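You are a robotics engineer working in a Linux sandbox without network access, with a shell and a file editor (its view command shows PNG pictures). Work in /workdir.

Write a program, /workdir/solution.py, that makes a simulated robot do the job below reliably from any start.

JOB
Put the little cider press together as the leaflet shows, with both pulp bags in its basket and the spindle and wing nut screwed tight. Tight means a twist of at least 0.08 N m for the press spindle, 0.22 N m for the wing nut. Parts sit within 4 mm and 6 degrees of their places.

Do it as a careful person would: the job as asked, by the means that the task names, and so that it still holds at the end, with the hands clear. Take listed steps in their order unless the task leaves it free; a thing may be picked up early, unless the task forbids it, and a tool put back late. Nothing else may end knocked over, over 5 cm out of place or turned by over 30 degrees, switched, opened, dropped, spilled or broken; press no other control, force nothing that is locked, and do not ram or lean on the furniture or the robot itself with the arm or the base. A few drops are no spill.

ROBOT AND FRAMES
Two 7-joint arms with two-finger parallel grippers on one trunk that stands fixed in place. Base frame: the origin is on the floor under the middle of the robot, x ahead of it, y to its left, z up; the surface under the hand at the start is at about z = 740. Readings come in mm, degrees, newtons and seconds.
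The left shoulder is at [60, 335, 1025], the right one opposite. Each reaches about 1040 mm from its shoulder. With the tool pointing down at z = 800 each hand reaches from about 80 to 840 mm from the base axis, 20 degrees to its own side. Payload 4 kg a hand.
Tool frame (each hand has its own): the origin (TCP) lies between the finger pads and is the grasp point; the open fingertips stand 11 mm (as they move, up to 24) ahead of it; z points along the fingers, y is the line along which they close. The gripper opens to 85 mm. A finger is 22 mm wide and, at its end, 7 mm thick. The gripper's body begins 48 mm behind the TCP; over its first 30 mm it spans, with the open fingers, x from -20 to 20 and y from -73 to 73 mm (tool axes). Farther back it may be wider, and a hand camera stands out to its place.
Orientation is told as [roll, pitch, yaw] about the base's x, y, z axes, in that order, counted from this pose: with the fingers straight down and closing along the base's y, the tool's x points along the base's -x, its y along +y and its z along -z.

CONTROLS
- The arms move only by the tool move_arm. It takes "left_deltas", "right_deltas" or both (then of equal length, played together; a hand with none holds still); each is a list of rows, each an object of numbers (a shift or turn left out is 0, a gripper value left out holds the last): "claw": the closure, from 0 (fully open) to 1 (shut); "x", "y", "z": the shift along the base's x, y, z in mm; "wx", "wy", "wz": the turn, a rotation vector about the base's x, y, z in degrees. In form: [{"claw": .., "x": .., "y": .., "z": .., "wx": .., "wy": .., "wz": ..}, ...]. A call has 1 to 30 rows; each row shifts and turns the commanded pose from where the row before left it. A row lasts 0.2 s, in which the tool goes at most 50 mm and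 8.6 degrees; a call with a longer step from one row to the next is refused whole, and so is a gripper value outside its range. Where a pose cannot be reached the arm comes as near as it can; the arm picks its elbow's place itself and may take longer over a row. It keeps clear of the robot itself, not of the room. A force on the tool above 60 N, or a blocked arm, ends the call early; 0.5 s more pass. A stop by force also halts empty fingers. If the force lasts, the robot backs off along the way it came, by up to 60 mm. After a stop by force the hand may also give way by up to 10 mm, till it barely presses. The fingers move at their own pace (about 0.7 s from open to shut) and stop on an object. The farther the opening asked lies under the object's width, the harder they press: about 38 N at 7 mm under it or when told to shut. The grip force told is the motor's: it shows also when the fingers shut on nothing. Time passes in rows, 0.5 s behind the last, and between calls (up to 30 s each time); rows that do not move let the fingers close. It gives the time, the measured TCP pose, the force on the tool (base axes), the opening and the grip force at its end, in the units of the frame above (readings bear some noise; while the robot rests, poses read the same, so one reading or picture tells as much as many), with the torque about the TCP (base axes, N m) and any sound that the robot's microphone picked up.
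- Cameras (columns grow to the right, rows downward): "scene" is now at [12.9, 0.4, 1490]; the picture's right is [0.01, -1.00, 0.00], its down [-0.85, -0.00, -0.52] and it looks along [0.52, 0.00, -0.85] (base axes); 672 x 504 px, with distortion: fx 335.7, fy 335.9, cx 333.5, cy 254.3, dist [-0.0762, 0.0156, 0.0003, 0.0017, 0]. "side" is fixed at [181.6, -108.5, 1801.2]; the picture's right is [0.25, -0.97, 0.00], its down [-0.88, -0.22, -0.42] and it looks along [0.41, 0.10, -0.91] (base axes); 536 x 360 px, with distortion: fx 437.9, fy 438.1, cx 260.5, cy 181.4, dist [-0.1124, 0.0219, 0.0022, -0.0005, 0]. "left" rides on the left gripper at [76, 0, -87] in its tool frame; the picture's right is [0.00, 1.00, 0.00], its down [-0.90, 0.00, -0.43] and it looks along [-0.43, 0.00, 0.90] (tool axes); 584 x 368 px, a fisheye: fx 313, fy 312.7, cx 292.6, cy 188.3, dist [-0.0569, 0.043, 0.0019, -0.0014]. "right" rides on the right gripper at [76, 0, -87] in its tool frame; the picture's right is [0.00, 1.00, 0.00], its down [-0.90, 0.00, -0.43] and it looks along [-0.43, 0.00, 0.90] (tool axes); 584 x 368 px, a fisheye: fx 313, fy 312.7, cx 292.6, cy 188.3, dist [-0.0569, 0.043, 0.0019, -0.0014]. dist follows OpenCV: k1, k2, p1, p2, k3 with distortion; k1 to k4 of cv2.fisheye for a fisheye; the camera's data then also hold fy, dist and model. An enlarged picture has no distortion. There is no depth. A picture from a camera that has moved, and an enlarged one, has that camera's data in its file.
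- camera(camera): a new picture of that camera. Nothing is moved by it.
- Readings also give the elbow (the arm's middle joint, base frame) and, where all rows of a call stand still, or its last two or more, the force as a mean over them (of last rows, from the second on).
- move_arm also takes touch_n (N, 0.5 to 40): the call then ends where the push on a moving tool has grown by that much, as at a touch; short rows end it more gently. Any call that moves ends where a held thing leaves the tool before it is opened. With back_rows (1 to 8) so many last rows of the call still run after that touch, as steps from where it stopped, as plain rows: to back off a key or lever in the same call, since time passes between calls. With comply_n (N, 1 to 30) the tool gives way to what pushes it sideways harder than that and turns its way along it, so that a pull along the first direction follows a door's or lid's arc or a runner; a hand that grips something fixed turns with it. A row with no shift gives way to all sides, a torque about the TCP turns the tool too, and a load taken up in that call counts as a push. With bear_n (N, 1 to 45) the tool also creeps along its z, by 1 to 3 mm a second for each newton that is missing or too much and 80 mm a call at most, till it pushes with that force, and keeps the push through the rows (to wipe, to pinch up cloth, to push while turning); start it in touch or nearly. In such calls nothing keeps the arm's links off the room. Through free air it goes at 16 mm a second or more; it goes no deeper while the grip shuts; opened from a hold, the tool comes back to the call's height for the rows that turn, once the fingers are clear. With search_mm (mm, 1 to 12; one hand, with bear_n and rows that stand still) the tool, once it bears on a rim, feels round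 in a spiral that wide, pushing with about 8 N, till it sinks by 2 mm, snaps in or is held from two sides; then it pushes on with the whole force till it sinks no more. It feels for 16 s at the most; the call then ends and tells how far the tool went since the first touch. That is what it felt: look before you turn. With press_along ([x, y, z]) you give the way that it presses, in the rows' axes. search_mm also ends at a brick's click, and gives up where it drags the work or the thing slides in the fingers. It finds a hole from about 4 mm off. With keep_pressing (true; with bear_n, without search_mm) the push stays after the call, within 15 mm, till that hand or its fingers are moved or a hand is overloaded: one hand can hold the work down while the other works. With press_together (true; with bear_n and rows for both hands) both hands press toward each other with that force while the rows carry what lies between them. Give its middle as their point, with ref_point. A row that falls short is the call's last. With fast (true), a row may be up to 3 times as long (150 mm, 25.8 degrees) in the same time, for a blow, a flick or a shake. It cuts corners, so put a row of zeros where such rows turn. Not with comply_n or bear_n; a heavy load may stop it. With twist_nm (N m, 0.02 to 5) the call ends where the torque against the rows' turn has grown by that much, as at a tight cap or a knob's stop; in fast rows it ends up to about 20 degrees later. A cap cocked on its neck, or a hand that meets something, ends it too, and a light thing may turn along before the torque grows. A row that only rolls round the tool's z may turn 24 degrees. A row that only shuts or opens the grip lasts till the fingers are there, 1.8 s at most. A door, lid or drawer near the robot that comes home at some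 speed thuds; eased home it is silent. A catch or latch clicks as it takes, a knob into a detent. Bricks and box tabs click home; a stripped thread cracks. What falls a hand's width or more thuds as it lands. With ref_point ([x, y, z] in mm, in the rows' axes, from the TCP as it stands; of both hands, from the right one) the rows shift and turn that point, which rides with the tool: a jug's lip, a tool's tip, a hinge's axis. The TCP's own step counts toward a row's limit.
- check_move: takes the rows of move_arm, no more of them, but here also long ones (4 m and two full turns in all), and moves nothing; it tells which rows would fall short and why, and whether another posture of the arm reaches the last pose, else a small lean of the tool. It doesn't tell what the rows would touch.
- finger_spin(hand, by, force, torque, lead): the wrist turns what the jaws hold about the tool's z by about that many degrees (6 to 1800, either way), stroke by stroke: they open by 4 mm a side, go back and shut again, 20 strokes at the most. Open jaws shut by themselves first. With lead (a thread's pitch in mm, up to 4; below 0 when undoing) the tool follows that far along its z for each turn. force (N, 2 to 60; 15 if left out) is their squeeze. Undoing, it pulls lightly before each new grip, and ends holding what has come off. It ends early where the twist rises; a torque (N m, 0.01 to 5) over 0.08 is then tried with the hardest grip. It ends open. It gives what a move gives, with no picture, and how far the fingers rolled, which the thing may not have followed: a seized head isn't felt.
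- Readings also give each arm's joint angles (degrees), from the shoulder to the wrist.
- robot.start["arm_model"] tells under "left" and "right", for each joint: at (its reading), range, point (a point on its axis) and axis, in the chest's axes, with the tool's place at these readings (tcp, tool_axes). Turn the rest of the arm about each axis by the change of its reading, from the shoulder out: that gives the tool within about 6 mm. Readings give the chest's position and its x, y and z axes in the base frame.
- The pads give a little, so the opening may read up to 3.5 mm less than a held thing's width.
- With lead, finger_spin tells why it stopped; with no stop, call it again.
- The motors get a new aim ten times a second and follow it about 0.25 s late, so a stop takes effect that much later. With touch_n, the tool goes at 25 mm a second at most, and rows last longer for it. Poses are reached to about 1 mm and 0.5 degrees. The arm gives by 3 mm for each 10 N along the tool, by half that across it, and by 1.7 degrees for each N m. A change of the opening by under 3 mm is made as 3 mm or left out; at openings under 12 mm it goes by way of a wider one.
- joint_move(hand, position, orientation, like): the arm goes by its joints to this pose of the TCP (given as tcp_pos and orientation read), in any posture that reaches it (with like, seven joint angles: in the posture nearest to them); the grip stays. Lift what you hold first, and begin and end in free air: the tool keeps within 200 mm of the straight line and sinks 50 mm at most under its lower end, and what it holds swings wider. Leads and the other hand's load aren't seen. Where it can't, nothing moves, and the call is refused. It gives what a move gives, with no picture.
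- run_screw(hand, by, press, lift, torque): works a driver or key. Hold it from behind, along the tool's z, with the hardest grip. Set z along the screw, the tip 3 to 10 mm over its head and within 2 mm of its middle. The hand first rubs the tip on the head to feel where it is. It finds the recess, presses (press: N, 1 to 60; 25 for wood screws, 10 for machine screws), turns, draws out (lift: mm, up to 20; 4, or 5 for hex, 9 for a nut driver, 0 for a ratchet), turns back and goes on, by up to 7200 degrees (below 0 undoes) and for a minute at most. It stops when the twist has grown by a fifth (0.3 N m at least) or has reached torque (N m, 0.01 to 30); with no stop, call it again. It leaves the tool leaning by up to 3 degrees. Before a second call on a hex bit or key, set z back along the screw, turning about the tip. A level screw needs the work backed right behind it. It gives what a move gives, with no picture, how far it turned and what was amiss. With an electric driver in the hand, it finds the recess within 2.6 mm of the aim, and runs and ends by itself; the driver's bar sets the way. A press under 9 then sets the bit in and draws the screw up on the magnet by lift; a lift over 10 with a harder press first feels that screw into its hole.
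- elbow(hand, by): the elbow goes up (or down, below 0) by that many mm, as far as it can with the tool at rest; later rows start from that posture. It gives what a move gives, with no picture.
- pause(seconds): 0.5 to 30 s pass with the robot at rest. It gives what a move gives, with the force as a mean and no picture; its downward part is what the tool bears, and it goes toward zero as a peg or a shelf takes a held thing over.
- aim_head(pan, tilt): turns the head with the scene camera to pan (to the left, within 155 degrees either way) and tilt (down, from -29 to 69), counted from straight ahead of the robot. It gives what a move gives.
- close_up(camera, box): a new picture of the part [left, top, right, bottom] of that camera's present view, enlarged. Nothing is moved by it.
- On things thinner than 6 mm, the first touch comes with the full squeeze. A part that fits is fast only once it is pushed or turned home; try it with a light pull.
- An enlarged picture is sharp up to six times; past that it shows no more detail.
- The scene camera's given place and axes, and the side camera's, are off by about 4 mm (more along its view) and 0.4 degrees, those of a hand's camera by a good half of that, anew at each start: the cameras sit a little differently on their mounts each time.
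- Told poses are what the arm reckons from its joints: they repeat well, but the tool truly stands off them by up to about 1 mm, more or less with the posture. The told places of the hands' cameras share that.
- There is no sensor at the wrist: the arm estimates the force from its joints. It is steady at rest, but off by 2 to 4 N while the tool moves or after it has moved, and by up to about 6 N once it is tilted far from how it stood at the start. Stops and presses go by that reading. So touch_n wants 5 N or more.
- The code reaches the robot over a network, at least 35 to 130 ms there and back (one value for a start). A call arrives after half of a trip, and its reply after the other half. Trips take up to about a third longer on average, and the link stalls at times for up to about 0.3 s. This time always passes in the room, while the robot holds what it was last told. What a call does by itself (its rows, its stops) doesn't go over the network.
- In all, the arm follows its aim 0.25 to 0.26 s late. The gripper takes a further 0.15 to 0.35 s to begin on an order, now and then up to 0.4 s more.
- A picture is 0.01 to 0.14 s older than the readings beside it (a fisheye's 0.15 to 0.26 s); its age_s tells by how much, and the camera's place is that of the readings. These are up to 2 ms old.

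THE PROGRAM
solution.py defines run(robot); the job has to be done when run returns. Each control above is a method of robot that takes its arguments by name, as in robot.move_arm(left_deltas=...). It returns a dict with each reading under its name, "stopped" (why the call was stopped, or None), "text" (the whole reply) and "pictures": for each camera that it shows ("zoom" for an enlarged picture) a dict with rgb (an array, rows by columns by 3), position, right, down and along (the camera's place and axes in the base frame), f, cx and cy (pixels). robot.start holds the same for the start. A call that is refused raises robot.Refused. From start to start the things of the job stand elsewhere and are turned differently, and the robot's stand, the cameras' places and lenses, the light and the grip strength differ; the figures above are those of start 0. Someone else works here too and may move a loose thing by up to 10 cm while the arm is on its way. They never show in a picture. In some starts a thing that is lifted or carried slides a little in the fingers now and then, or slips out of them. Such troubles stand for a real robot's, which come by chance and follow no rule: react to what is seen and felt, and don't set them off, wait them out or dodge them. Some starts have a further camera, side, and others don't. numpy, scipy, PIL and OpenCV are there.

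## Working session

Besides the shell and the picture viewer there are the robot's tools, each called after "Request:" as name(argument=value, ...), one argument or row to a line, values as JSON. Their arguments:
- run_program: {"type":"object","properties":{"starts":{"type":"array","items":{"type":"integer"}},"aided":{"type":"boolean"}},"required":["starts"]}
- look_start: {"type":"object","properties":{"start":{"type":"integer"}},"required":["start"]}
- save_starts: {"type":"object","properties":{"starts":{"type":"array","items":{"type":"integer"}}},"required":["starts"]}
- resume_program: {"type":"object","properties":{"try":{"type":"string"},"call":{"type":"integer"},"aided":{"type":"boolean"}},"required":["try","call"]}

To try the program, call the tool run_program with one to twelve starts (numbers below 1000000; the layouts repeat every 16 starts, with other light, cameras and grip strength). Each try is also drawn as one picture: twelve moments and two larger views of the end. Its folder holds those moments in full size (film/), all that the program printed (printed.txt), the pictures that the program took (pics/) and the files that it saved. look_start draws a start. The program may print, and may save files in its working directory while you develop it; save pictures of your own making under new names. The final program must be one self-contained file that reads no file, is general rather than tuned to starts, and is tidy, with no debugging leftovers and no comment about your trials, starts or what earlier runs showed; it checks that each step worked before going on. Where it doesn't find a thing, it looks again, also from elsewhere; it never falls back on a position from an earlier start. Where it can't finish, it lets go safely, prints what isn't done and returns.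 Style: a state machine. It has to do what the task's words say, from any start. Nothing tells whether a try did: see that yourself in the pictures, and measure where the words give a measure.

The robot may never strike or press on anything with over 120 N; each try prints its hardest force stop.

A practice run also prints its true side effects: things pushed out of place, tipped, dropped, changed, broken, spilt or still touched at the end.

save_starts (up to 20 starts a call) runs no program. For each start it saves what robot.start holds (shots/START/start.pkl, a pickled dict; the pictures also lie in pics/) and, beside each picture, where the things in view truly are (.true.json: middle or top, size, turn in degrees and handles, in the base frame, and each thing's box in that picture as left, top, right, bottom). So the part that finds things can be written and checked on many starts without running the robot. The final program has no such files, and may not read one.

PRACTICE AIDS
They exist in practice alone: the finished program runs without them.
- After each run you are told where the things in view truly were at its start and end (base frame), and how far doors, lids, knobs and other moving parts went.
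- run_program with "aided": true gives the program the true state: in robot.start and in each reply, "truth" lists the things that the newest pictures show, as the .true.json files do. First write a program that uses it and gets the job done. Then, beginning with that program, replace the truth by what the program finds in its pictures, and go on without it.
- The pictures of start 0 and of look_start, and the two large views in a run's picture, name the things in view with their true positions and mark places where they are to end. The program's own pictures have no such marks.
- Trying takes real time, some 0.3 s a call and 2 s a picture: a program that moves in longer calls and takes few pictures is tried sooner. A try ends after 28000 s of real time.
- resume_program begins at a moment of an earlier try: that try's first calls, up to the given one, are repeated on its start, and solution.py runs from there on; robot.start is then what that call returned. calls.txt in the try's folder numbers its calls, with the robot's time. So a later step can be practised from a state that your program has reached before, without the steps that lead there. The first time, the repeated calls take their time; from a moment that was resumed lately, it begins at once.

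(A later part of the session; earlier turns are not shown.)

```bash
cd /workdir; cat src/d_arm.py src/f_bench.py
```

```text
# ---------------------------------------------------------------- the arms

CAMERA = Pose((75.6, 0, -86.5), np.array([[0, 1, 0], [-0.9027, 0, -0.4302], [-0.4302, 0, 0.9027]]).T)
WRIST_TO_TCP = 309.5
UPPER_ARM, FOREARM = 420.8, 314.4
LONGEST_REACH = 724.0
FULLY_OPEN = 85.0


class Trouble(Exception):
    """A step did not go as planned."""


class Lost(Trouble):
    """The held part has left the fingers."""


def finger_prisms(opening):
    """Fingers and palm in the tool's frame."""
    inner, tip = opening / 2, fingertip(opening)
    pieces = [(11, inner, inner + 8, tip - 20, tip), (11, inner, inner + 11, tip - 38, tip - 20),
              (15, inner + 1, inner + 25, tip - 52, tip - 35), (19, 0.5 * inner + 6, 50 + 0.5 * inner, -80, tip - 52)]
    return [Prism(rectangle(-x, x, *sorted((s * y0, s * y1))), z0, z1, 10) for s in (1, -1)
            for x, y0, y1, z0, z1 in pieces] + [Prism(rectangle(-20, 20, -35, 35), -80, -48, 10)]


@functools.cache
def hand_skin(opening):
    """Points all over fingers, palm, camera and wrist, in the tool's frame."""
    hull = [Prism(rectangle(-62, 105, -24, 24), -115, -74), Prism(circle(45, 12), -300, -80),
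            Prism(rectangle(0, 86, -47, 47), -166, -134)]
    return np.vstack([skin(finger_prisms(opening), 8), skin(hull, 13)])


class Stance:
    """A place of the tool: its TCP, its yaw counted through whole turns, and its lean as a level rotation vector."""

    def __init__(self, p, yaw, lean=(0, 0, 0)):
        self.p, self.yaw, self.lean = np.array(p, float), float(yaw), np.array(lean, float)

    @staticmethod
    def of(pose, near_yaw):
        lean = swing(-UP, pose.R[:, 2])
        yaw = bearing(turn(-lean) @ -pose.R[:, 0])
        return Stance(pose.p, near_yaw + wrap(yaw - near_yaw), lean)

    @property
    def pose(self):
        return Pose(self.p, turn(self.lean) @ turn_z(self.yaw) @ TOOL_DOWN)

    def shifted(self, by):
        return Stance(self.p + by, self.yaw, self.lean)

    def at_height(self, z):
        return self.shifted(UP * (z - self.p[2]))

    def angle_to(self, other):
        return float(np.hypot(other.yaw - self.yaw, norm(other.lean - self.lean)))

    def toward(self, other, share):
        return Stance(self.p + (other.p - self.p) * share, self.yaw + (other.yaw - self.yaw) * share,
                      self.lean + (other.lean - self.lean) * share)

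    def steps(self, other, length, angle):
        count = max(1, int(np.ceil(max(norm(other.p - self.p) / length, self.angle_to(other) / angle))))
        return [self.toward(other, (i + 1) / count) for i in range(count)]


def row_between(a, b):
    step = np.r_[b.p - a.p, turn_vector(b.pose.R @ a.pose.R.T)]
    return dict(zip(("x", "y", "z", "wx", "wy", "wz"), map(float, step)))


class Link:
    """The robot with its latest readings."""

    def __init__(self, robot):
        self.robot, self.readings = robot, dict(robot.start)

    def call(self, name, **arguments):
        try:
            reply = getattr(self.robot, name)(**arguments)
        except self.robot.Refused as refusal:
            raise Trouble(f"{name} was refused: {refusal}") from refusal
        self.readings.update(reply)
        return reply

    def enlarge(self, camera, whole, pixels):
        """An enlarged picture that holds these pixels of the camera's whole present view."""
        low, high = pixels.min(0).clip(0, whole.size - 30), pixels.max(0).clip(30, whole.size)
        box = np.r_[np.floor(low), np.ceil(np.maximum(high, low + 30))]
        return self.call("close_up", camera=camera, box=[int(b) for b in box])["pictures"]["zoom"]


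class Arm:
    def __init__(self, link, name):
        self.link, self.name, self.side = link, name, 1 if name == "left" else -1
        self.shoulder = vec(60, 335 * self.side, 1025)
        self.lens = link.robot.start["pictures"][name]
        self.mount = np.zeros(6)
        self.bias = np.zeros(3)
        self.load = self.grip = self.hold = None
        self.home = Stance((320, 450 * self.side, 1060), 60 * self.side)
        self.goal = self.stance

    def reading(self, name):
        return np.array(self.link.readings[f"{self.name}_{name}"], float)

    @property
    def opening(self):
        return float(self.reading("opening"))

    @property
    def pose(self):
        """The tool's measured pose, as the latest picture's camera data would tell it."""
        axes = Rotation.from_euler("xyz", self.reading("orientation"), degrees=True).as_matrix()
        return Pose(self.reading("tcp_pos") + self.bias, axes @ TOOL_DOWN)

    @property
    def stance(self):
        pose = self.pose
        forearm = bearing(self.wrist(pose) - self.reading("elbow"))
        return Stance.of(pose, forearm + self.side * (180 - self.reading("joint angles")[6]))

    @staticmethod
    def wrist(pose):
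        return pose.p - WRIST_TO_TCP * pose.R[:, 2]

    def roll(self, stance):
        """How far the hand is rolled from the stop of its last joint."""
        return self.side * (stance.yaw - bearing(self.wrist(stance.pose) - self.shoulder))

    def stance_for(self, pose):
        return Stance.of(pose, bearing(self.wrist(pose) - self.shoulder) + 175 * self.side)

    def stretch(self, stance):
        return norm(self.wrist(stance.pose) - self.shoulder)

    def reaches(self, stance, spare=0.0):
        """Whether the arm gets there, with so many mm of stretch and degrees of roll to spare."""
        pose = stance.pose
        span = self.wrist(pose) - self.shoulder
        length = norm(span)
        if not 260 < length < LONGEST_REACH - spare or not 8 + spare < self.roll(stance) < 338 - spare:
            return False
        bend = np.degrees(np.arccos((length ** 2 + FOREARM ** 2 - UPPER_ARM ** 2) / (2 * length * FOREARM)))
        forearm = turn(unit(np.cross(UP, span)) * bend) @ span
        return angle_between(forearm, pose.R[:, 2]) < 112

    def eased(self, stance, spare=1.0):
        """The stance, leaned toward the shoulder about the fingertips or the load's foot until it is within reach."""
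        pivot = stance.pose(self.load.local.p if self.load else vec(0, 0, 22))
        for _ in range(4):
            excess = self.stretch(stance) - (LONGEST_REACH - spare)
            if excess < 0.2:
                break
            axis = unit(np.cross(UP, self.shoulder - pivot))
            angle = np.degrees(excess / norm(self.wrist(stance.pose) - pivot))
            stance = Stance.of(stance.pose.turned_about(pivot, axis * angle), stance.yaw)
        roll = self.roll(stance)
        return Stance(stance.p, stance.yaw + self.side * (np.clip(roll, 9, 337) - roll), stance.lean)

    def outline(self, opening):
        """Points all over the hand and its load, in the tool's frame."""
        points = hand_skin(round(opening))
        return np.vstack([points, self.load.local(self.load.kind.skin)]) if self.load else points

    def play(self, rows, **options):
        """Sends rows. Gives whether they all ran."""
        for first in range(0, len(rows), 30):
            reply = self.link.call("move_arm", **{f"{self.name}_deltas": rows[first:first + 30]}, **options)
            if reply["stopped"] or options.get("bear_n"):
                self.goal = self.stance
            self.check_load()
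            if reply["stopped"]:
                return False
        return True

    def check_load(self):
        if self.load and self.opening < self.grip.width - 4.5:
            raise Lost(f"the {self.load.kind.name} has left the fingers")

    def rows(self, path, pace):
        rows, here = [], self.goal
        for stance in path:
            for step in here.steps(stance, pace, 8.0):
                rows.append(row_between(here, step))
                here = step
        self.goal = here
        return rows

    def move(self, *path):
        """Goes through free air along the stances."""
        measured = self.stance
        if norm(measured.p - self.goal.p) > 1.5 or measured.angle_to(self.goal) > 0.7:
            self.goal = measured
        if not self.play(self.rows(path, 40) + [{"x": 0.0}]):
            raise Trouble(f"the {self.name} arm was stopped: {self.link.readings['stopped']}")
        if norm(self.pose.p - self.goal.p) > 15 or self.stance.angle_to(self.goal) > 5:
            self.goal = self.stance
            raise Trouble(f"the {self.name} arm fell short")

    def settle(self, stance, within=0.4):
        """Goes to a nearby stance and takes out what the play in the joints leaves."""
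        for _ in range(4):
            measured = self.stance
            off = norm(measured.p - stance.p)
            if off < within and measured.angle_to(stance) < 0.35:
                break
            self.goal = measured
            self.play(self.rows([measured.toward(stance, 1 if off > 1.5 else 0.65)], 15) + [{"x": 0.0}])
        self.goal = stance

    def feel(self, *path, force=8.0, pace=4.5):
        """Goes slowly along the stances. Gives whether it got there without a touch."""
        return self.play(self.rows(path, pace), touch_n=force)

    def bear(self, force, rows=3, **options):
        self.play([{"x": 0.0}] * rows, bear_n=force, **options)

    @staticmethod
    def closure(opening):
        return float(np.interp(opening, [0, 12.4, 25.2, 42.4, 64.3, 85.2], [1, 0.85, 0.7, 0.5, 0.25, 0]))

    def set_opening(self, opening):
        self.play([{"claw": self.closure(opening)}])

    def look(self, points, screens=()):
        """An enlarged picture of the points from the hand's camera."""
        frame = self.pose * CAMERA
        whole = View(dict(self.lens, position=frame.p, right=frame.R[:, 0], down=frame.R[:, 1], along=frame.R[:, 2]))
        view = View(self.link.enlarge(self.name, whole, whole.project(points)), self.mount, screens)
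        view.tool = view.told * CAMERA.inverse()
        view.screens.append((finger_prisms(self.opening), view.tool))
        shift = view.tool.p - self.pose.p
        self.bias, self.goal = self.bias + shift, self.goal.shifted(shift)
        return view

    def facing(self, point, distance, roll):
        """The stance in which the camera looks at a point."""
        stance = Stance((0, 0, 0), bearing(point - self.shoulder) + self.side * roll)
        return self.eased(stance.shifted(point - (stance.pose * CAMERA)(vec(0, 0, distance))))


# ---------------------------------------------------------------- what stands on the table

LOOSE_KINDS = (BAG, HOOP, BOARD, BLOCK, NUT, WASHER)
PARKED_HAND = Kind("parked hand", [Prism(circle(115, 12), 0, 700)], None, 0)
NEAR = 12.0


class Bench:
    """The things on the table and the seats that they are to fill."""

    def __init__(self):
        self.level = 740.0
        self.steps = leaflet_steps()
        self.things, self.shunned = [], []
        self.pan = self.area = self.overview = None

    def of(self, kind):
        return [thing for thing in self.things if thing.kind is kind]

    def on(self, carrier):
        return [thing for thing in self.things if thing.carrier is carrier]

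    def standing(self, but=None):
        """All things that no hand holds."""
        return [thing for thing in self.things if thing is not but and not isinstance(thing.carrier, Arm)]

    def screens(self, but=None):
        """The bodies that may hide a thing; the parts in the pan belong to its shape."""
        return [thing.body for thing in self.standing(but)
                if thing is not self.pan and not (but is self.pan and thing.carrier is but)]

    def press(self, sockets_only=False):
        """The shape of the pan with the parts in it."""
        shape = SOCKETS + RIM * (bool(self.on(self.pan)) and not sockets_only)
        for part in self.on(self.pan):
            shape += [prism.placed(part.local, mute=True) for prism in part.kind.bulk if part.kind is not STAVE]
            if part.kind in (STAVE, HOOP, SPINDLE):
                shape += [prism.placed(part.local, step=3, mute=sockets_only) for prism in part.kind.shape]
        return shape

    def spare(self, kind):
        return [thing for thing in self.of(kind) if not thing.seat]

    def open_seats(self):
        """The seats that are still empty, step by step."""
        filled = [thing.seat for thing in self.things]
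        steps = [[seat for seat in step if seat not in filled] for step in self.steps]
        return [step for step in steps if step]

    def lacks(self, kind):
        """How many things of a kind have yet to be found."""
        return max(sum(seat.kind is kind for step in self.steps for seat in step), 1) - len(self.of(kind))

    def looks(self, kind):
        """A kind as it now looks, which for the pan and the rack depends on the parts in them."""
        if kind is PAN and self.pan and self.on(self.pan):
            return Kind("pan", PAN.shape + [Prism(circle(63, 12), PAN_FLOOR, HOOP_TOP, mute=True)], red_paint, 360, PAN.bulk)
        if kind is not RACK:
            return kind
        return stocked_rack([stave.local for stave in self.on(self.of(RACK)[0])] if self.of(RACK) else RACK_SLOTS)

    def add(self, kind, pose):
        thing = Thing(kind, pose)
        stock = {RACK: [(STAVE, slot) for slot in RACK_SLOTS], HOLDER: [(SPINDLE, IN_HOLDER)]}.get(kind, [])
        self.things += [thing] + [Thing(part, pose * place, thing) for part, place in stock]
        self.pan = thing if kind is PAN else self.pan
        return thing

    def discover(self, search, kind):
        """Looks for the things of a kind that have yet to be found. Gives whether one was."""
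        lacking = self.lacks(kind)
        for _ in range(lacking):
            shunned = [point for sort, point in self.shunned if sort is kind]
            found, score = search.find(self.looks(kind), shunned=shunned)
            if score < SURE:
                break
            thing = self.add(kind, found.pose)
            search.take(thing, *self.on(thing))
        return self.lacks(kind) < lacking

    def follow(self, search, thing):
        """Looks whether the pan, the rack or the holder has been moved."""
        looks = self.looks(thing.kind)
        found, score = search.find(looks, near=thing.pose(looks.middle), yaws=[thing.pose.yaw])
        if score < SURE or norm(found.pose.p - thing.pose.p) > 10:
            found, score = best([(found, score), search.find(looks)])
            if score >= SURE:
                turn_by = wrap(found.pose.yaw - thing.pose.yaw, looks.period)
                thing.put(Pose.at(*found.pose.p, thing.pose.yaw + turn_by))

    def survey(self, view):
        """Brings all places up to date from a picture of the whole table."""
        self.overview = view
        self.things = [thing for thing in self.things if thing.carrier or thing.kind not in LOOSE_KINDS]
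        search = Search(view, self.level)
        for kind in (PAN, RACK, BAG, LEAFLET, HOLDER) + LOOSE_KINDS[1:]:
            for thing in self.of(kind) if kind not in LOOSE_KINDS else ():
                if kind is PAN or self.on(thing):
                    self.follow(search, thing)
                search.take(thing, *self.on(thing))
            if kind is not LEAFLET:
                self.discover(search, kind)
            elif self.lacks(kind) and (pose := search.leaflet()):
                search.take(self.add(kind, pose))
        corners = [thing.corners[:, :2] for thing in self.standing() if thing.kind is not LEAFLET]
        if corners and self.area is None:
            self.area = cv2.convexHull(np.vstack(corners).astype(np.float32))[:, 0]

    def room(self, arm, points, but=None):
        """How near these points of an arm come to any thing or to the other, parked hand."""
        parked = Thing(PARKED_HAND, Pose.at(arm.home.p[0], -arm.home.p[1], self.level))
        return float(gap_to(self.standing(but) + [parked], points).min())

    def route(self, arm, goal, opening):
        """Three legs, up, across and down, each a list of stances with the room around the hand there."""
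        before, after = arm.outline(arm.opening), arm.outline(opening)
        outlines = (before, np.vstack([before, after]), after)
        for height in (135, 175, 220, 265):
            tops = [end.shifted(UP * max(self.level + height - end.pose(outlines[1])[:, 2].min(), 0))
                    for end in (arm.goal, goal)]
            legs = [[arm.eased(stance) for stance in [a] + a.steps(b, 28, 7.5)]
                    for a, b in itertools.pairwise([arm.goal, *tops, goal])]
            if all(arm.reaches(stance) for leg in legs for stance in leg):
                up, across, down = ([(stance, self.room(arm, stance.pose(outline))) for stance in leg]
                                    for leg, outline in zip(legs, outlines))
                if min(room for _, room in across) >= NEAR and min(room for _, room in down) > 0:
                    return up, across, down
        return None

    def free_spots(self, part):
        """Places where a part could be set down, the best first: among the other things, or on bare table beside them."""
        radius = np.linalg.norm((part.kind.corners - part.kind.middle)[:, :2], axis=1).max()
        grid = np.mgrid[260:900:20, -500:500:20].reshape(2, -1).T
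        spots = np.array([vec(*p, self.level) for p in grid if within(self.area, p, -25)])
        rings = spots[:, None] + np.vstack([around(UP * 4, share * radius, 40) for share in (0.3, 0.7, 1)])
        gaps = gap_to(self.standing(part), rings.reshape(-1, 3)).reshape(rings.shape[:2]).min(1)
        clutter = self.overview.clutter(spots, radius + 15)
        costs = 100 * clutter - np.minimum(gaps, 45) + np.linalg.norm(spots - part.middle, axis=1) / 40
        for kind, point in self.shunned:
            costs += 50 * (kind is None) * (np.linalg.norm(spots - point, axis=1) < 2 * radius)
        return [spots[i] for i in np.argsort(costs)
                if gaps[i] > 8 and (clutter[i] < 0.04 or within(self.area, spots[i], radius - 10))]


# ---------------------------------------------------------------- choosing a grip

@dataclass
class Plan:
    """An arm takes a part with the tool at a pose in the part's frame.

    With a seat, the goal is the part's pose in the pan's frame; without, it is a spot on the table.
    """
    arm: Arm
    part: Thing
    grip: Grip
    tool: Pose
    goal: Pose = None
    seat: Seat = None
    cost: float = 0.0

    @property
    def pick(self):
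        return self.arm.stance_for(self.part.pose * self.tool)

    def over(self, rise):
        """The stance in which the fingertips stand so far above the part."""
        pick = self.pick
        return self.arm.eased(pick.shifted(UP * (rise + self.part.corners[:, 2].max() - pick.p[2] + 22)))


def strain(arm, stance, roll=175):
    """Grows as a stance nears the arm's limits."""
    return abs(arm.roll(stance) - roll) / 120 + max(arm.stretch(stance) - 690, 0) / 15


def grasps(bench, arm, part, grips, lean, ignored=None):
    """The ways in which an arm can take a part; with lean, the hand may lean to reach it."""
    for grip in grips:
        stance = upright = arm.stance_for(part.pose * grip.tool)
        if lean:
            stance = arm.eased(upright, spare=9)
            fingers = hand_skin(round(grip.width))
            stance = stance.shifted(UP * (upright.pose(fingers)[:, 2].min() - stance.pose(fingers)[:, 2].min()))
        plan = Plan(arm, part, grip, part.pose.inverse() * stance.pose)
        if not arm.reaches(stance, 6) or not (lean or arm.reaches(stance.shifted(UP * part.kind.lift))):
            continue
        hand = stance.pose(hand_skin(round(grip.opening)))
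        room = bench.room(arm, hand, ignored or part)
        if room > (0.5 if part.carrier else 3) and gap_to([part], hand).min() > 1.5 and norm(stance.lean) < 28:
            sideways = abs(stance.lean @ stance.pose.R[:, 0])
            plan.cost = strain(arm, stance) + max(18 - room, 0) / 3 + norm(stance.lean) / 8 + sideways / 3
            yield plan


def direct_plan(bench, arm, parts, seat, ignored=None):
    """The best way for an arm to take one of the parts straight to the seat, if there is one."""
    kind, pan, plans = seat.kind, bench.pan.pose, []
    neighbours = [thing.local.p for thing in bench.on(bench.pan) if kind is STAVE]
    roll = 175 + 100 * arm.side * (kind is NUT)
    for part in parts:
        for plan, yaw in itertools.product(grasps(bench, arm, part, kind.grips, False, ignored), kind.turns):
            goal = seat.pose * Pose.at(yaw=yaw)
            tool = goal.shifted(UP * seat.release) * plan.tool
            put = arm.stance_for(pan * tool)
            if arm.reaches(put, 6) and arm.reaches(put.shifted(UP * min(seat.hover - seat.release, 40))):
                blind = sum(norm(flat(p - (tool * CAMERA).p)) < 55 for p in neighbours)
                cost = plan.cost + strain(arm, put, roll) + abs(put.yaw - plan.pick.yaw) / 200 + 3 * blind
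                plans.append((Plan(arm, part, plan.grip, plan.tool, goal, seat, cost), put))
    for plan, put in sorted(plans, key=lambda pair: pair[0].cost):
        if bench.room(arm, put.shifted(UP * 3).pose(hand_skin(round(plan.grip.opening))), ignored or plan.part) > 0.3:
            return plan
    return None


def relay_plan(bench, arms, builder, parts, seat):
    """A way to set one of the parts down where the builder can take it to the seat, if there is one."""
    kind = seat.kind
    plans = [plan for arm in arms for part in parts
             for plan in grasps(bench, arm, part, kind.spare_grips + kind.grips, True)]
    for plan in sorted(plans, key=lambda plan: plan.cost)[:12]:
        arm, hand = plan.arm, hand_skin(round(plan.grip.opening))
        spots = [spot for spot in bench.free_spots(plan.part)
                 if all(norm(flat(spot - a.shoulder)) < 680 for a in (arm, builder))]
        for spot in spots[:25]:
            choices = []
            for yaw in ALL_ROUND:
                goal = Pose.at(*spot, yaw) * Pose(-flat(kind.middle))
                put = arm.stance_for(goal * plan.tool)
                room = bench.room(arm, put.pose(hand), plan.part) if arm.reaches(put, 15) else 0
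                onward = room > 6 and direct_plan(bench, builder, [Thing(kind, goal)], seat, plan.part)
                if onward:
                    cost = onward.cost + strain(arm, put) + max(18 - room, 0) / 3 + abs(put.yaw - plan.pick.yaw) / 200
                    choices.append(Plan(arm, plan.part, plan.grip, plan.tool, goal, None, cost))
            if choices:
                return min(choices, key=lambda choice: choice.cost)
    return None
```

```bash
cd /workdir; cat src/b_vision.py src/e_search.py
```

```text
# ---------------------------------------------------------------- pictures

NO_MOUNT_ERROR = np.zeros(6)


class View:
    """A picture with its camera. The frame's axes are the picture's right, down and depth.

    Screens are bodies that hide what lies behind them. Twins are the same view with the hand elsewhere; an edge
    counts only if they show it too, as they do for a thing in the fingers.
    """

    def __init__(self, picture, mount=NO_MOUNT_ERROR, screens=()):
        axes = np.array([picture["right"], picture["down"], picture["along"]], float).T
        self.told = Pose(picture["position"], Rotation.from_matrix(axes).as_matrix())
        self.frame = self.told.nudged(mount)
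        self.focal = vec(picture["f"], picture.get("fy", picture["f"]))
        self.middle = vec(picture["cx"], picture["cy"])
        self.model, self.dist = picture.get("model"), picture.get("dist")
        self.rgb = np.asarray(picture["rgb"])
        self.size = vec(self.rgb.shape[1], self.rgb.shape[0])
        self.screens, self.twins = list(screens), []
        self.cache = {}

    @property
    def eye(self):
        return self.frame.p

    def project(self, points, frame=None):
        frame = frame or self.frame
        local = (np.asarray(points, float) - frame.p) @ frame.R
        xy = local[..., :2] / np.maximum(local[..., 2:], 1e-3)
        r = np.linalg.norm(xy, axis=-1, keepdims=True) + 1e-9
        if self.model == "fisheye":
            a = np.arctan(r)
            xy = xy / r * a * (1 + sum(k * a ** (2 * i + 2) for i, k in enumerate(self.dist)))
        elif self.model:
            k1, k2, p1, p2, k3 = self.dist
            x, y, r = xy[..., :1], xy[..., 1:], r.clip(0, 1.8)
            xy = xy * (1 + k1 * r ** 2 + k2 * r ** 4 + k3 * r ** 6) + np.concatenate(
                [2 * p1 * x * y + p2 * (r * r + 2 * x * x), p1 * (r * r + 2 * y * y) + 2 * p2 * x * y], -1)
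        return xy * self.focal + self.middle

    def on_level(self, pixels, z):
        """Where the rays of an enlarged picture's pixels meet the height z."""
        xy = (np.asarray(pixels, float) - self.middle) / self.focal
        rays = np.concatenate([xy, np.ones_like(xy[..., :1])], -1) @ self.frame.R.T
        return self.eye + rays * ((z - self.eye[2]) / rays[..., 2:])

    def pixels_per_mm(self, point):
        return self.focal[0] / max((point - self.eye) @ self.frame.R[:, 2], 1)

    def inside(self, pixels, margin=2):
        return ((pixels >= margin) & (pixels <= self.size - 1 - margin)).all(-1)

    def shows(self, points):
        return self.inside(self.project(points)) & ~hidden(self.screens, points, self.eye, 1.5)

    def tones(self):
        """Lightness, warmth and redness, on a scale that shade and exposure only shift."""
        if "tones" not in self.cache:
            smooth = cv2.GaussianBlur(self.rgb.astype(np.float32), (0, 0), 1.0)
            r, g, b = np.moveaxis(np.log(smooth + 12), 2, 0)
            self.cache["tones"] = np.dstack([0.4 * r + 0.45 * g + 0.15 * b, r - b, r - g])
        return self.cache["tones"]

    def colours(self):
        """The three tones, counted from those of the grey table."""
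        if "colours" not in self.cache:
            tones = self.tones()[::4, ::4].reshape(-1, 3)
            tones = tones[tones[:, 0] > np.percentile(tones[:, 0], 85) - 0.7]
            grey = tones[tones[:, 1] < np.percentile(tones[:, 1], 15) + 0.1]
            self.cache["colours"] = np.moveaxis(self.tones() - np.median(grey, 0), 2, 0)
        return self.cache["colours"]

    def clutter(self, spots, radius):
        """How sharp the edges are that the picture shows within a radius of each spot."""
        if "edges" not in self.cache:
            slopes = np.gradient(cv2.GaussianBlur(self.tones(), (0, 0), 1.5), axis=(0, 1))
            self.cache["edges"] = cv2.dilate(np.linalg.norm(np.dstack(slopes), axis=2), np.ones((11, 11)))
        disc = np.vstack([np.c_[circle(share * radius, 20), np.zeros(20)] for share in (0.2, 0.4, 0.6, 0.8, 1)])
        return sample(self.cache["edges"], self.project(spots[:, None] + disc)).max(1)

    def reduced(self, factor):
        """The same enlarged picture with fewer pixels."""
        view = copy.copy(self)
        view.rgb = cv2.resize(self.rgb, None, fx=factor, fy=factor, interpolation=cv2.INTER_AREA)
        view.focal, view.middle = self.focal * factor, (self.middle + 0.5) * factor - 0.5
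        view.size, view.cache = vec(*view.rgb.shape[1::-1]), {}
        return view

    def silhouette(self, prisms, pose, corner=(0, 0), size=None):
        """The pixels that a shape covers, in the whole picture or in a part of it."""
        mask = np.zeros(np.array(self.size if size is None else size, int)[::-1], np.uint8)
        for prism in prisms:
            pixels = (self.project(pose(prism.corners)) - corner).clip(-9000, 9000)
            cv2.fillConvexPoly(mask, cv2.convexHull(np.round(pixels * 8).astype(np.int32)), 1, shift=3)
        return mask


def sample(image, pixels):
    """The image's values at an array of pixels whose last axis holds column and row."""
    points = pixels.reshape(-1, 2).astype(np.float32)
    padded = np.zeros((-(-max(len(points), 1) // 1024) * 1024, 2), np.float32)
    padded[:len(points)] = points
    values = cv2.remap(image, padded.reshape(-1, 1024, 2), None, cv2.INTER_LINEAR, borderMode=cv2.BORDER_REPLICATE)
    return values.reshape(len(padded), -1)[:len(points)].reshape(pixels.shape[:-1] + image.shape[2:])


def edge_normals(view, pose, points, tangents, outward):
    """The pixels of outline points and the directions out of the shape there."""
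    pixels = view.project(pose(points))
    normals = unit((view.project(pose(points + tangents)) - pixels)[:, ::-1] * [1, -1])
    side = ((view.project(pose(points + 0.5 * outward)) - pixels) * normals).sum(1)
    return pixels, normals * np.where(side < 0, -1, 1)[:, None]


def edge_strength(slopes, contrasts):
    """How much the changes of tones on the way out of a shape look like its edge."""
    known = (-slopes * contrasts).sum(-1).clip(0)
    return np.where(contrasts.any(-1), known, np.linalg.norm(slopes * vec(1, 1.3, 1.3), axis=-1))


class Edges:
    """The edges that a view shows near the outline of a shape, within reach mm."""

    def __init__(self, view, prisms, pose, reach, floor=0.012):
        outline = contour(prisms, pose, view.eye)
        use = view.shows(pose(outline[0]))
        self.count = len(use)
        points, tangents, outward, contrasts = (column[use] for column in outline)
        self.view, self.in_view = view, len(points)
        self.scale = view.pixels_per_mm(pose(points.mean(0)) if len(points) else pose.p)
        pixels, normals = edge_normals(view, pose, points, tangents, outward)
        span = max(reach * self.scale, 2.0)
        offsets = np.arange(-np.ceil(span) - 1, np.ceil(span) + 1.1, 0.5)
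        lines = pixels[:, None] + normals[:, None] * offsets[:, None]
        beside = normals[:, None, ::-1] * [1, -1]
        profiles = [sum(sample(twin.tones(), lines + k * beside) for k in (-3, -1.5, 0, 1.5, 3)) / 5
                    for twin in [view, *view.twins]]
        strength = edge_strength(np.gradient(profiles, 0.5, axis=2), contrasts[:, None]).min(0)
        before, here, after = strength[:, :-2], strength[:, 1:-1], strength[:, 2:]
        peaks = (here >= before) & (here > after) & (here > floor)
        best = (peaks * np.sqrt(here) * np.exp(-0.7 * (offsets[1:-1] / span) ** 2)).argmax(1)
        rows = np.arange(len(points))
        a, b, c, found = before[rows, best], here[rows, best], after[rows, best], peaks[rows, best]
        shift = offsets[best + 1] + 0.25 * (a - c) / np.minimum(a - 2 * b + c, -1e-9)
        self.points, self.normals = points[found], normals[found]
        self.pixels = (pixels + normals * shift[:, None])[found]
        self.weights = np.sqrt(np.minimum(b[found] / (4 * floor), 1))

    def misses(self, pose, frame=None):
        """How far the shape's outline lies beside the edges, in mm."""
        return ((self.view.project(pose(self.points), frame) - self.pixels) * self.normals).sum(1) / self.scale


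def solve(misses, spreads, softness, start=None):
    """The step that makes the misses small, heeding little those far over the softness.

    A spread is how far that part of the step may well go.
    """
    spreads = np.asarray(spreads, float)
    free = np.diag(spreads)[spreads > 0]
    x = np.zeros(len(free)) if start is None else start[spreads > 0] / spreads[spreads > 0]
    for _ in range(2):
        here = misses(x @ free)
        slopes = np.array([misses(x @ free + 0.001 * way) - here for way in free]) / 0.001
        base = here - x @ slopes
        for _ in range(12):
            weighted = slopes / (softness ** 2 + (base + x @ slopes) ** 2)
            x = np.linalg.solve(weighted @ slopes.T + np.eye(len(x)), -weighted @ base)
    return x @ free


ON_LEVEL = (20, 20, 0, 0, 0, 20)


def fit(view, prisms, pose, spreads=ON_LEVEL, reaches=(5, 3, 1.5, 0.8), pivot=None, unseen=None):
    """Lays a shape's outline on the edges in a view. Gives the pose and the share of the outline that is met.

    The spreads count in the pivot's frame, which is level and lies at the shape's origin unless given.
    What is out of sight is left out of the share, or counts as met by the part unseen.
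    """
    pivot = pivot or Pose(pose.p)
    local, step = pivot.inverse() * pose, None
    for reach in reaches:
        edges = Edges(view, prisms, pose, reach)
        if len(edges.points) < 8:
            return pose, 0.0
        step = solve(lambda s: edges.misses(pivot.nudged(s) * local) * edges.weights, spreads, reach / 3, step)
        pose = pivot.nudged(step) * local
    met = edges.weights @ (np.abs(edges.misses(pose)) < max(0.7, 1.3 / edges.scale))
    if unseen is None:
        return pose, float(met / max(edges.in_view, 0.25 * edges.count))
    return pose, float((met + unseen * (edges.count - edges.in_view)) / edges.count)


def best(fits):
    return max(fits, key=lambda result: result[1])


def mosaic(tiles):
    """One picture from enlarged pictures that a resting camera took."""
    f = min(tile["f"] for tile in tiles)
    scaled = [cv2.resize(np.asarray(t["rgb"]), None, fx=f / t["f"], fy=f / t["f"], interpolation=cv2.INTER_AREA)
              for t in tiles]
    corners = np.array([np.round(0.5 - (vec(t["cx"], t["cy"]) + 0.5) * f / t["f"]) for t in tiles], int)
    low = corners.min(0)
    width, height = (corners + [image.shape[1::-1] for image in scaled]).max(0) - low
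    rgb = np.zeros((height, width, 3), np.uint8)
    for (x, y), image in zip(corners - low, scaled):
        rgb[y:y + image.shape[0], x:x + image.shape[1]] = image
    return dict(tiles[0], rgb=rgb, f=f, fy=f, cx=-low[0], cy=-low[1])


# ---------------------------------------------------------------- finding things

WORK_AREA = rectangle(240, 960, -640, 640)
SURE = 1.0


def within(outline, point, margin=0.0):
    return cv2.pointPolygonTest(outline.astype(np.float32), (float(point[0]), float(point[1])), True) >= margin


def gap_to(things, points):
    """How near the points come to any of the things, up to 60 mm."""
    gaps = np.full(len(points), 60.0)
    for thing in things:
        close = np.flatnonzero(((points - thing.middle) ** 2).sum(1) < (thing.kind.radius + 60) ** 2)
        local = thing.pose.inverse()(points[close])
        beyond = np.maximum(thing.kind.corners.min(0) - local, local - thing.kind.corners.max(0)).max(1) > 40
        close, local = close[~beyond], local[~beyond]
        for prism in thing.kind.bulk if len(close) else ():
            gaps[close] = np.minimum(gaps[close], prism.distance(local))
    return gaps


class Search:
    """Looks in an enlarged picture for things that stand on a level, beside things that are known."""

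    def __init__(self, view, level, known=()):
        self.view, self.level, self.known = view, level, list(known)
        scale = view.pixels_per_mm(view.on_level(view.size / 2, level))
        self.small = view.reduced(min(1.0, 1.1 / scale))
        self.scale = scale * self.small.focal[0] / view.focal[0]
        self.covered = np.zeros(self.small.rgb.shape[:2], np.uint8)
        for prisms, pose in view.screens + [thing.body for thing in known]:
            self.covered |= self.small.silhouette(prisms, pose)

    def take(self, *things):
        """Counts more things as known."""
        for thing in things:
            self.known.append(thing)
            self.covered |= self.small.silhouette(*thing.body)

    def standing(self, kind, rest, middle, yaw):
        pose = Pose.at(yaw=yaw) * rest
        return pose.shifted(flat(middle - pose(kind.middle)) + UP * self.level)

    def paint(self, kind):
        margin = cv2.dilate(self.covered, np.ones((3, 3))) > 0
        return np.where(margin, 0, kind.paint(*self.small.colours())).astype(np.float32)

    def patches(self, kind, rest, paint):
        """The middles and sizes of the patches that have the kind's colour."""
        mask = cv2.morphologyEx((paint > 0.5).astype(np.uint8), cv2.MORPH_OPEN, np.ones((3, 3)))
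        boxes = cv2.connectedComponentsWithStats(mask)[2][1:]
        for x, y, width, height, area in sorted(boxes, key=lambda box: -box[4])[:30]:
            middle = self.small.on_level((x + width / 2, y + height / 2), self.level + rest(kind.middle)[2])
            whole = self.small.silhouette(kind.bulk, self.standing(kind, rest, middle, 0)).sum()
            if within(WORK_AREA, middle, -60) and area > 0.15 * whole:
                yield middle, max(width, height) / self.scale / 2

    def matches(self, kind, rest, paint, middle, reach, yaws):
        """For each yaw, where near the middle the silhouette covers the colour best, and how well."""
        anchor = self.small.project(middle)
        half, slack = int(kind.radius * self.scale * 1.4) + 8, int(reach * self.scale) + 1
        corner = np.round(anchor).astype(int) - half
        window = np.float32([[1, 0, slack - corner[0]], [0, 1, slack - corner[1]]]), (2 * (half + slack),) * 2
        colour = cv2.warpAffine(paint, *window)
        hopeful = cv2.warpAffine(paint + 0.4 * self.covered.astype(np.float32), *window, borderValue=0.4)
        for yaw in yaws:
            pose = self.standing(kind, rest, middle, yaw)
            inside, muted = (self.small.silhouette(prisms, pose, corner, (2 * half, 2 * half))
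                             for prisms in (kind.bulk, [prism for prism in kind.shape if prism.mute]))
            ring = cv2.dilate(inside, np.ones((11, 11))) - cv2.dilate(inside, np.ones((3, 3)))
            inside, ring = inside > muted, ring > muted
            scores = sum(weight * cv2.matchTemplate(image, mask.astype(np.float32), cv2.TM_CCORR) / max(mask.sum(), 1)
                         for weight, image, mask in ((1, hopeful, inside), (-0.8, colour, ring)))
            _, score, _, place = cv2.minMaxLoc(scores)
            yield pose.shifted(self.small.on_level(anchor + place - slack, middle[2]) - middle), score

    def dark_spots(self, height):
        """Where small dark spots lie on grey ground."""
        light, warm, _ = self.small.colours()
        dark = cv2.GaussianBlur(light, (0, 0), 12 * self.scale) - cv2.GaussianBlur(light, (0, 0), 2.5 * self.scale)
        dark[(self.covered > 0) | (cv2.GaussianBlur(warm, (0, 0), 4 * self.scale) > 0.15)] = 0
        rows, columns = np.nonzero((dark == cv2.dilate(dark, np.ones((21, 21)))) & (dark > 0.1))
        order = np.argsort(-dark[rows, columns])
        points = self.small.on_level(np.c_[columns, rows][order], self.level + height)
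        return [point for point in points if within(WORK_AREA, point)][:30]

    def guesses(self, kind, rest, near, yaws):
        """Poses from which to fit a kind's outline, each with a score for its colour."""
        def scattered(point, score):
            points = [point, *around(point, 7)[:8], *around(point, 15)[:8]]
            return [(self.standing(kind, rest, point, 0), score) for point in points]

        if near is not None and not kind.period:
            return scattered(near, 0.45)
        if kind.paint is None:
            return [(self.standing(kind, rest, point, 0), 0.45) for point in self.dark_spots(kind.middle[2])]
        paint, guesses = self.paint(kind), []
        for middle, reach in self.patches(kind, rest, paint) if near is None else [(near, 22)]:
            guesses += sorted(self.matches(kind, rest, paint, middle, reach, yaws), key=lambda g: -g[1])[:4]
        guesses = [guess for guess in sorted(guesses, key=lambda g: -g[1])[:8] if guess[1] > 0.3]
        if kind.period:
            return guesses
        return [guess for pose, score in guesses[:3] for guess in scattered(pose(kind.middle), score)]

    def leaflet(self):
        """The leaflet's foot is a long straight step from the table to bright paper. Gives its pose, if any."""
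        light, covered = self.small.colours()[0], self.covered.astype(np.float32)
        grid = np.moveaxis(np.mgrid[520:1080:3, -600:750:3, 0:1].astype(float), 0, -1)[:, :, 0]
        feet = [(None, -np.inf)]
        for yaw in np.arange(-21, 22, 1.5):
            points = Pose.at(z=self.level, yaw=yaw)(grid)
            pixels = self.small.project(points)
            tone = sample(light, pixels)
            behind, before = np.roll(tone, -2, 0), np.roll(tone, 2, 0)
            step = ramp(behind - before, 0.05, 0.25) * ramp(behind, -0.1, 0.1) * (before > -2.5)
            step = np.where(sample(covered, pixels) > 0, 0.5, step).astype(np.float32)[2:-2]
            shares, points = 1.6 * cv2.blur(step, (140, 1)) - 0.7 * cv2.blur(step, (164, 1)), points[2:-2]
            scores = np.where(shares > 0.6, shares - points[..., 0] / 1000, -np.inf)
            place = np.unravel_index(scores.argmax(), scores.shape)
            feet.append((Pose.at(*points[place], yaw) * LEAFLET.rest, scores[place]))
        return best(feet)[0]

    def find(self, kind, near=None, yaws=None, rest=None, shunned=()):
        """The best sighting of a kind, away from the shunned points, and its score, which is 2 if flawless."""
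        rest = rest or kind.rest
        yaws = np.arange(0, max(kind.period, 1), 12) if yaws is None else yaws
        view = copy.copy(self.view)
        view.screens = view.screens + [thing.body for thing in self.known]
        reaches = (5, 3, 2) if self.small.size[0] > 0.7 * view.size[0] else (5, 3, 1.5, 0.8)
        sightings = [(None, 0.0)]
        for guess, score in self.guesses(kind, rest, near, yaws):
            pose, share = fit(view, kind.shape, guess, (6, 6, 0, 0, 0, 8 * bool(kind.period)), reaches)
            thing = Thing(kind, pose)
            overlap = (gap_to(self.known, pose(kind.skin)) < 2).mean()
            if within(WORK_AREA, thing.middle) and all(norm(thing.middle - point) > 20 for point in shunned):
                sightings.append((thing, score + share - 3 * max(overlap - 0.03, 0)))
        return best(sightings)


def match_pan(view, shape, pose, depths=(0,)):
    """The pan's pose by its rim and its shape as built, from a guess that may be 20 mm and 20 degrees off."""
    rim = RIM + [replace(prism, mute=True) for prism in shape]
    rough = fit(view, rim, pose, (20, 20, 0, 0, 0, 0), (22, 14, 8, 5))[0]
    spreads = (6, 6, 8 * (len(depths) > 1), 0, 0, 8)
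    fits = []
    for start, yaw, depth in itertools.product((rough, pose), (0, -9, 9, -18, 18), depths):
        guess = start.shifted(depth * unit(view.eye - start.p)) * Pose.at(yaw=yaw)
        fits.append(fit(view, shape, guess, spreads))
        if fits[-1][1] > 0.85:
            break
    return best(fits)


def match_load(view, kind, hold, pushed):
    """A held part's pose in the tool's frame, from the pose that it had there before."""
    pads = Pose.at(z=10)
    down = view.tool.R.T @ -UP

    def attempt(start, slide, tilt):
        guess = start.turned_about(pads.p, (0, tilt, 0)).shifted(slide * unit(down * [1, 0, 1]))
        pose, share = fit(view, kind.shape, view.tool * guess, (0.7, 0.2, 1, 0.2, 0.3 + 0.7 * bool(tilt), 0.3),
                          (2, 1.2, 0.7), view.tool * pads, unseen=0.7)
        return view.tool.inverse() * pose, share - 0.04 * bool(slide) - 0.06 * bool(tilt)

    found, share = best(attempt(hold, slide, 0) for slide in range(0, 28, 2))
    if pushed or share < 0.7:
        tilted = [attempt(start, slide, tilt) for start in (hold, found) for slide in (0, -3) for tilt in range(-8, 9, 2)]
        found, share = best([(found, share)] + tilted)
    return found


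def face_spout(views, pose):
    """The pan's pose, turned by whole sockets so that its spout lies where the views show red."""
    def redness(guess):
        points = guess([(x, y, 44) for x in (-12, 0, 12) for y in (-103, -108, -113)])
        paints = [red_paint(*np.moveaxis(sample(np.dstack(view.colours()), view.project(points)), 1, 0))[view.shows(points)]
                  for view in views]
        return np.concatenate(paints + [[0.3]]).mean()

    return max((pose * Pose.at(yaw=45 * k) for k in range(8)), key=redness)


def adjust_mount(sightings, pan, pan_spreads):
    """How a hand's camera truly sits, and the pan's pose, from views of its sockets."""
    edges = [Edges(view, SOCKETS, pose, 0.8) for view, pose in sightings]
    spreads = np.r_[2.5, 2.5, 6, 0.25, 0.25, 0.25, pan_spreads]

    def misses(step):
        return np.concatenate([e.misses(pan.nudged(step[6:]), e.view.told.nudged(step[:6])) * e.weights for e in edges])

    step = solve(misses, spreads, 5.0)
    if np.median(np.abs(misses(step))) > 0.8:
        raise Trouble("the views of the pan do not agree")
    return step[:6], pan.nudged(step[6:])
```

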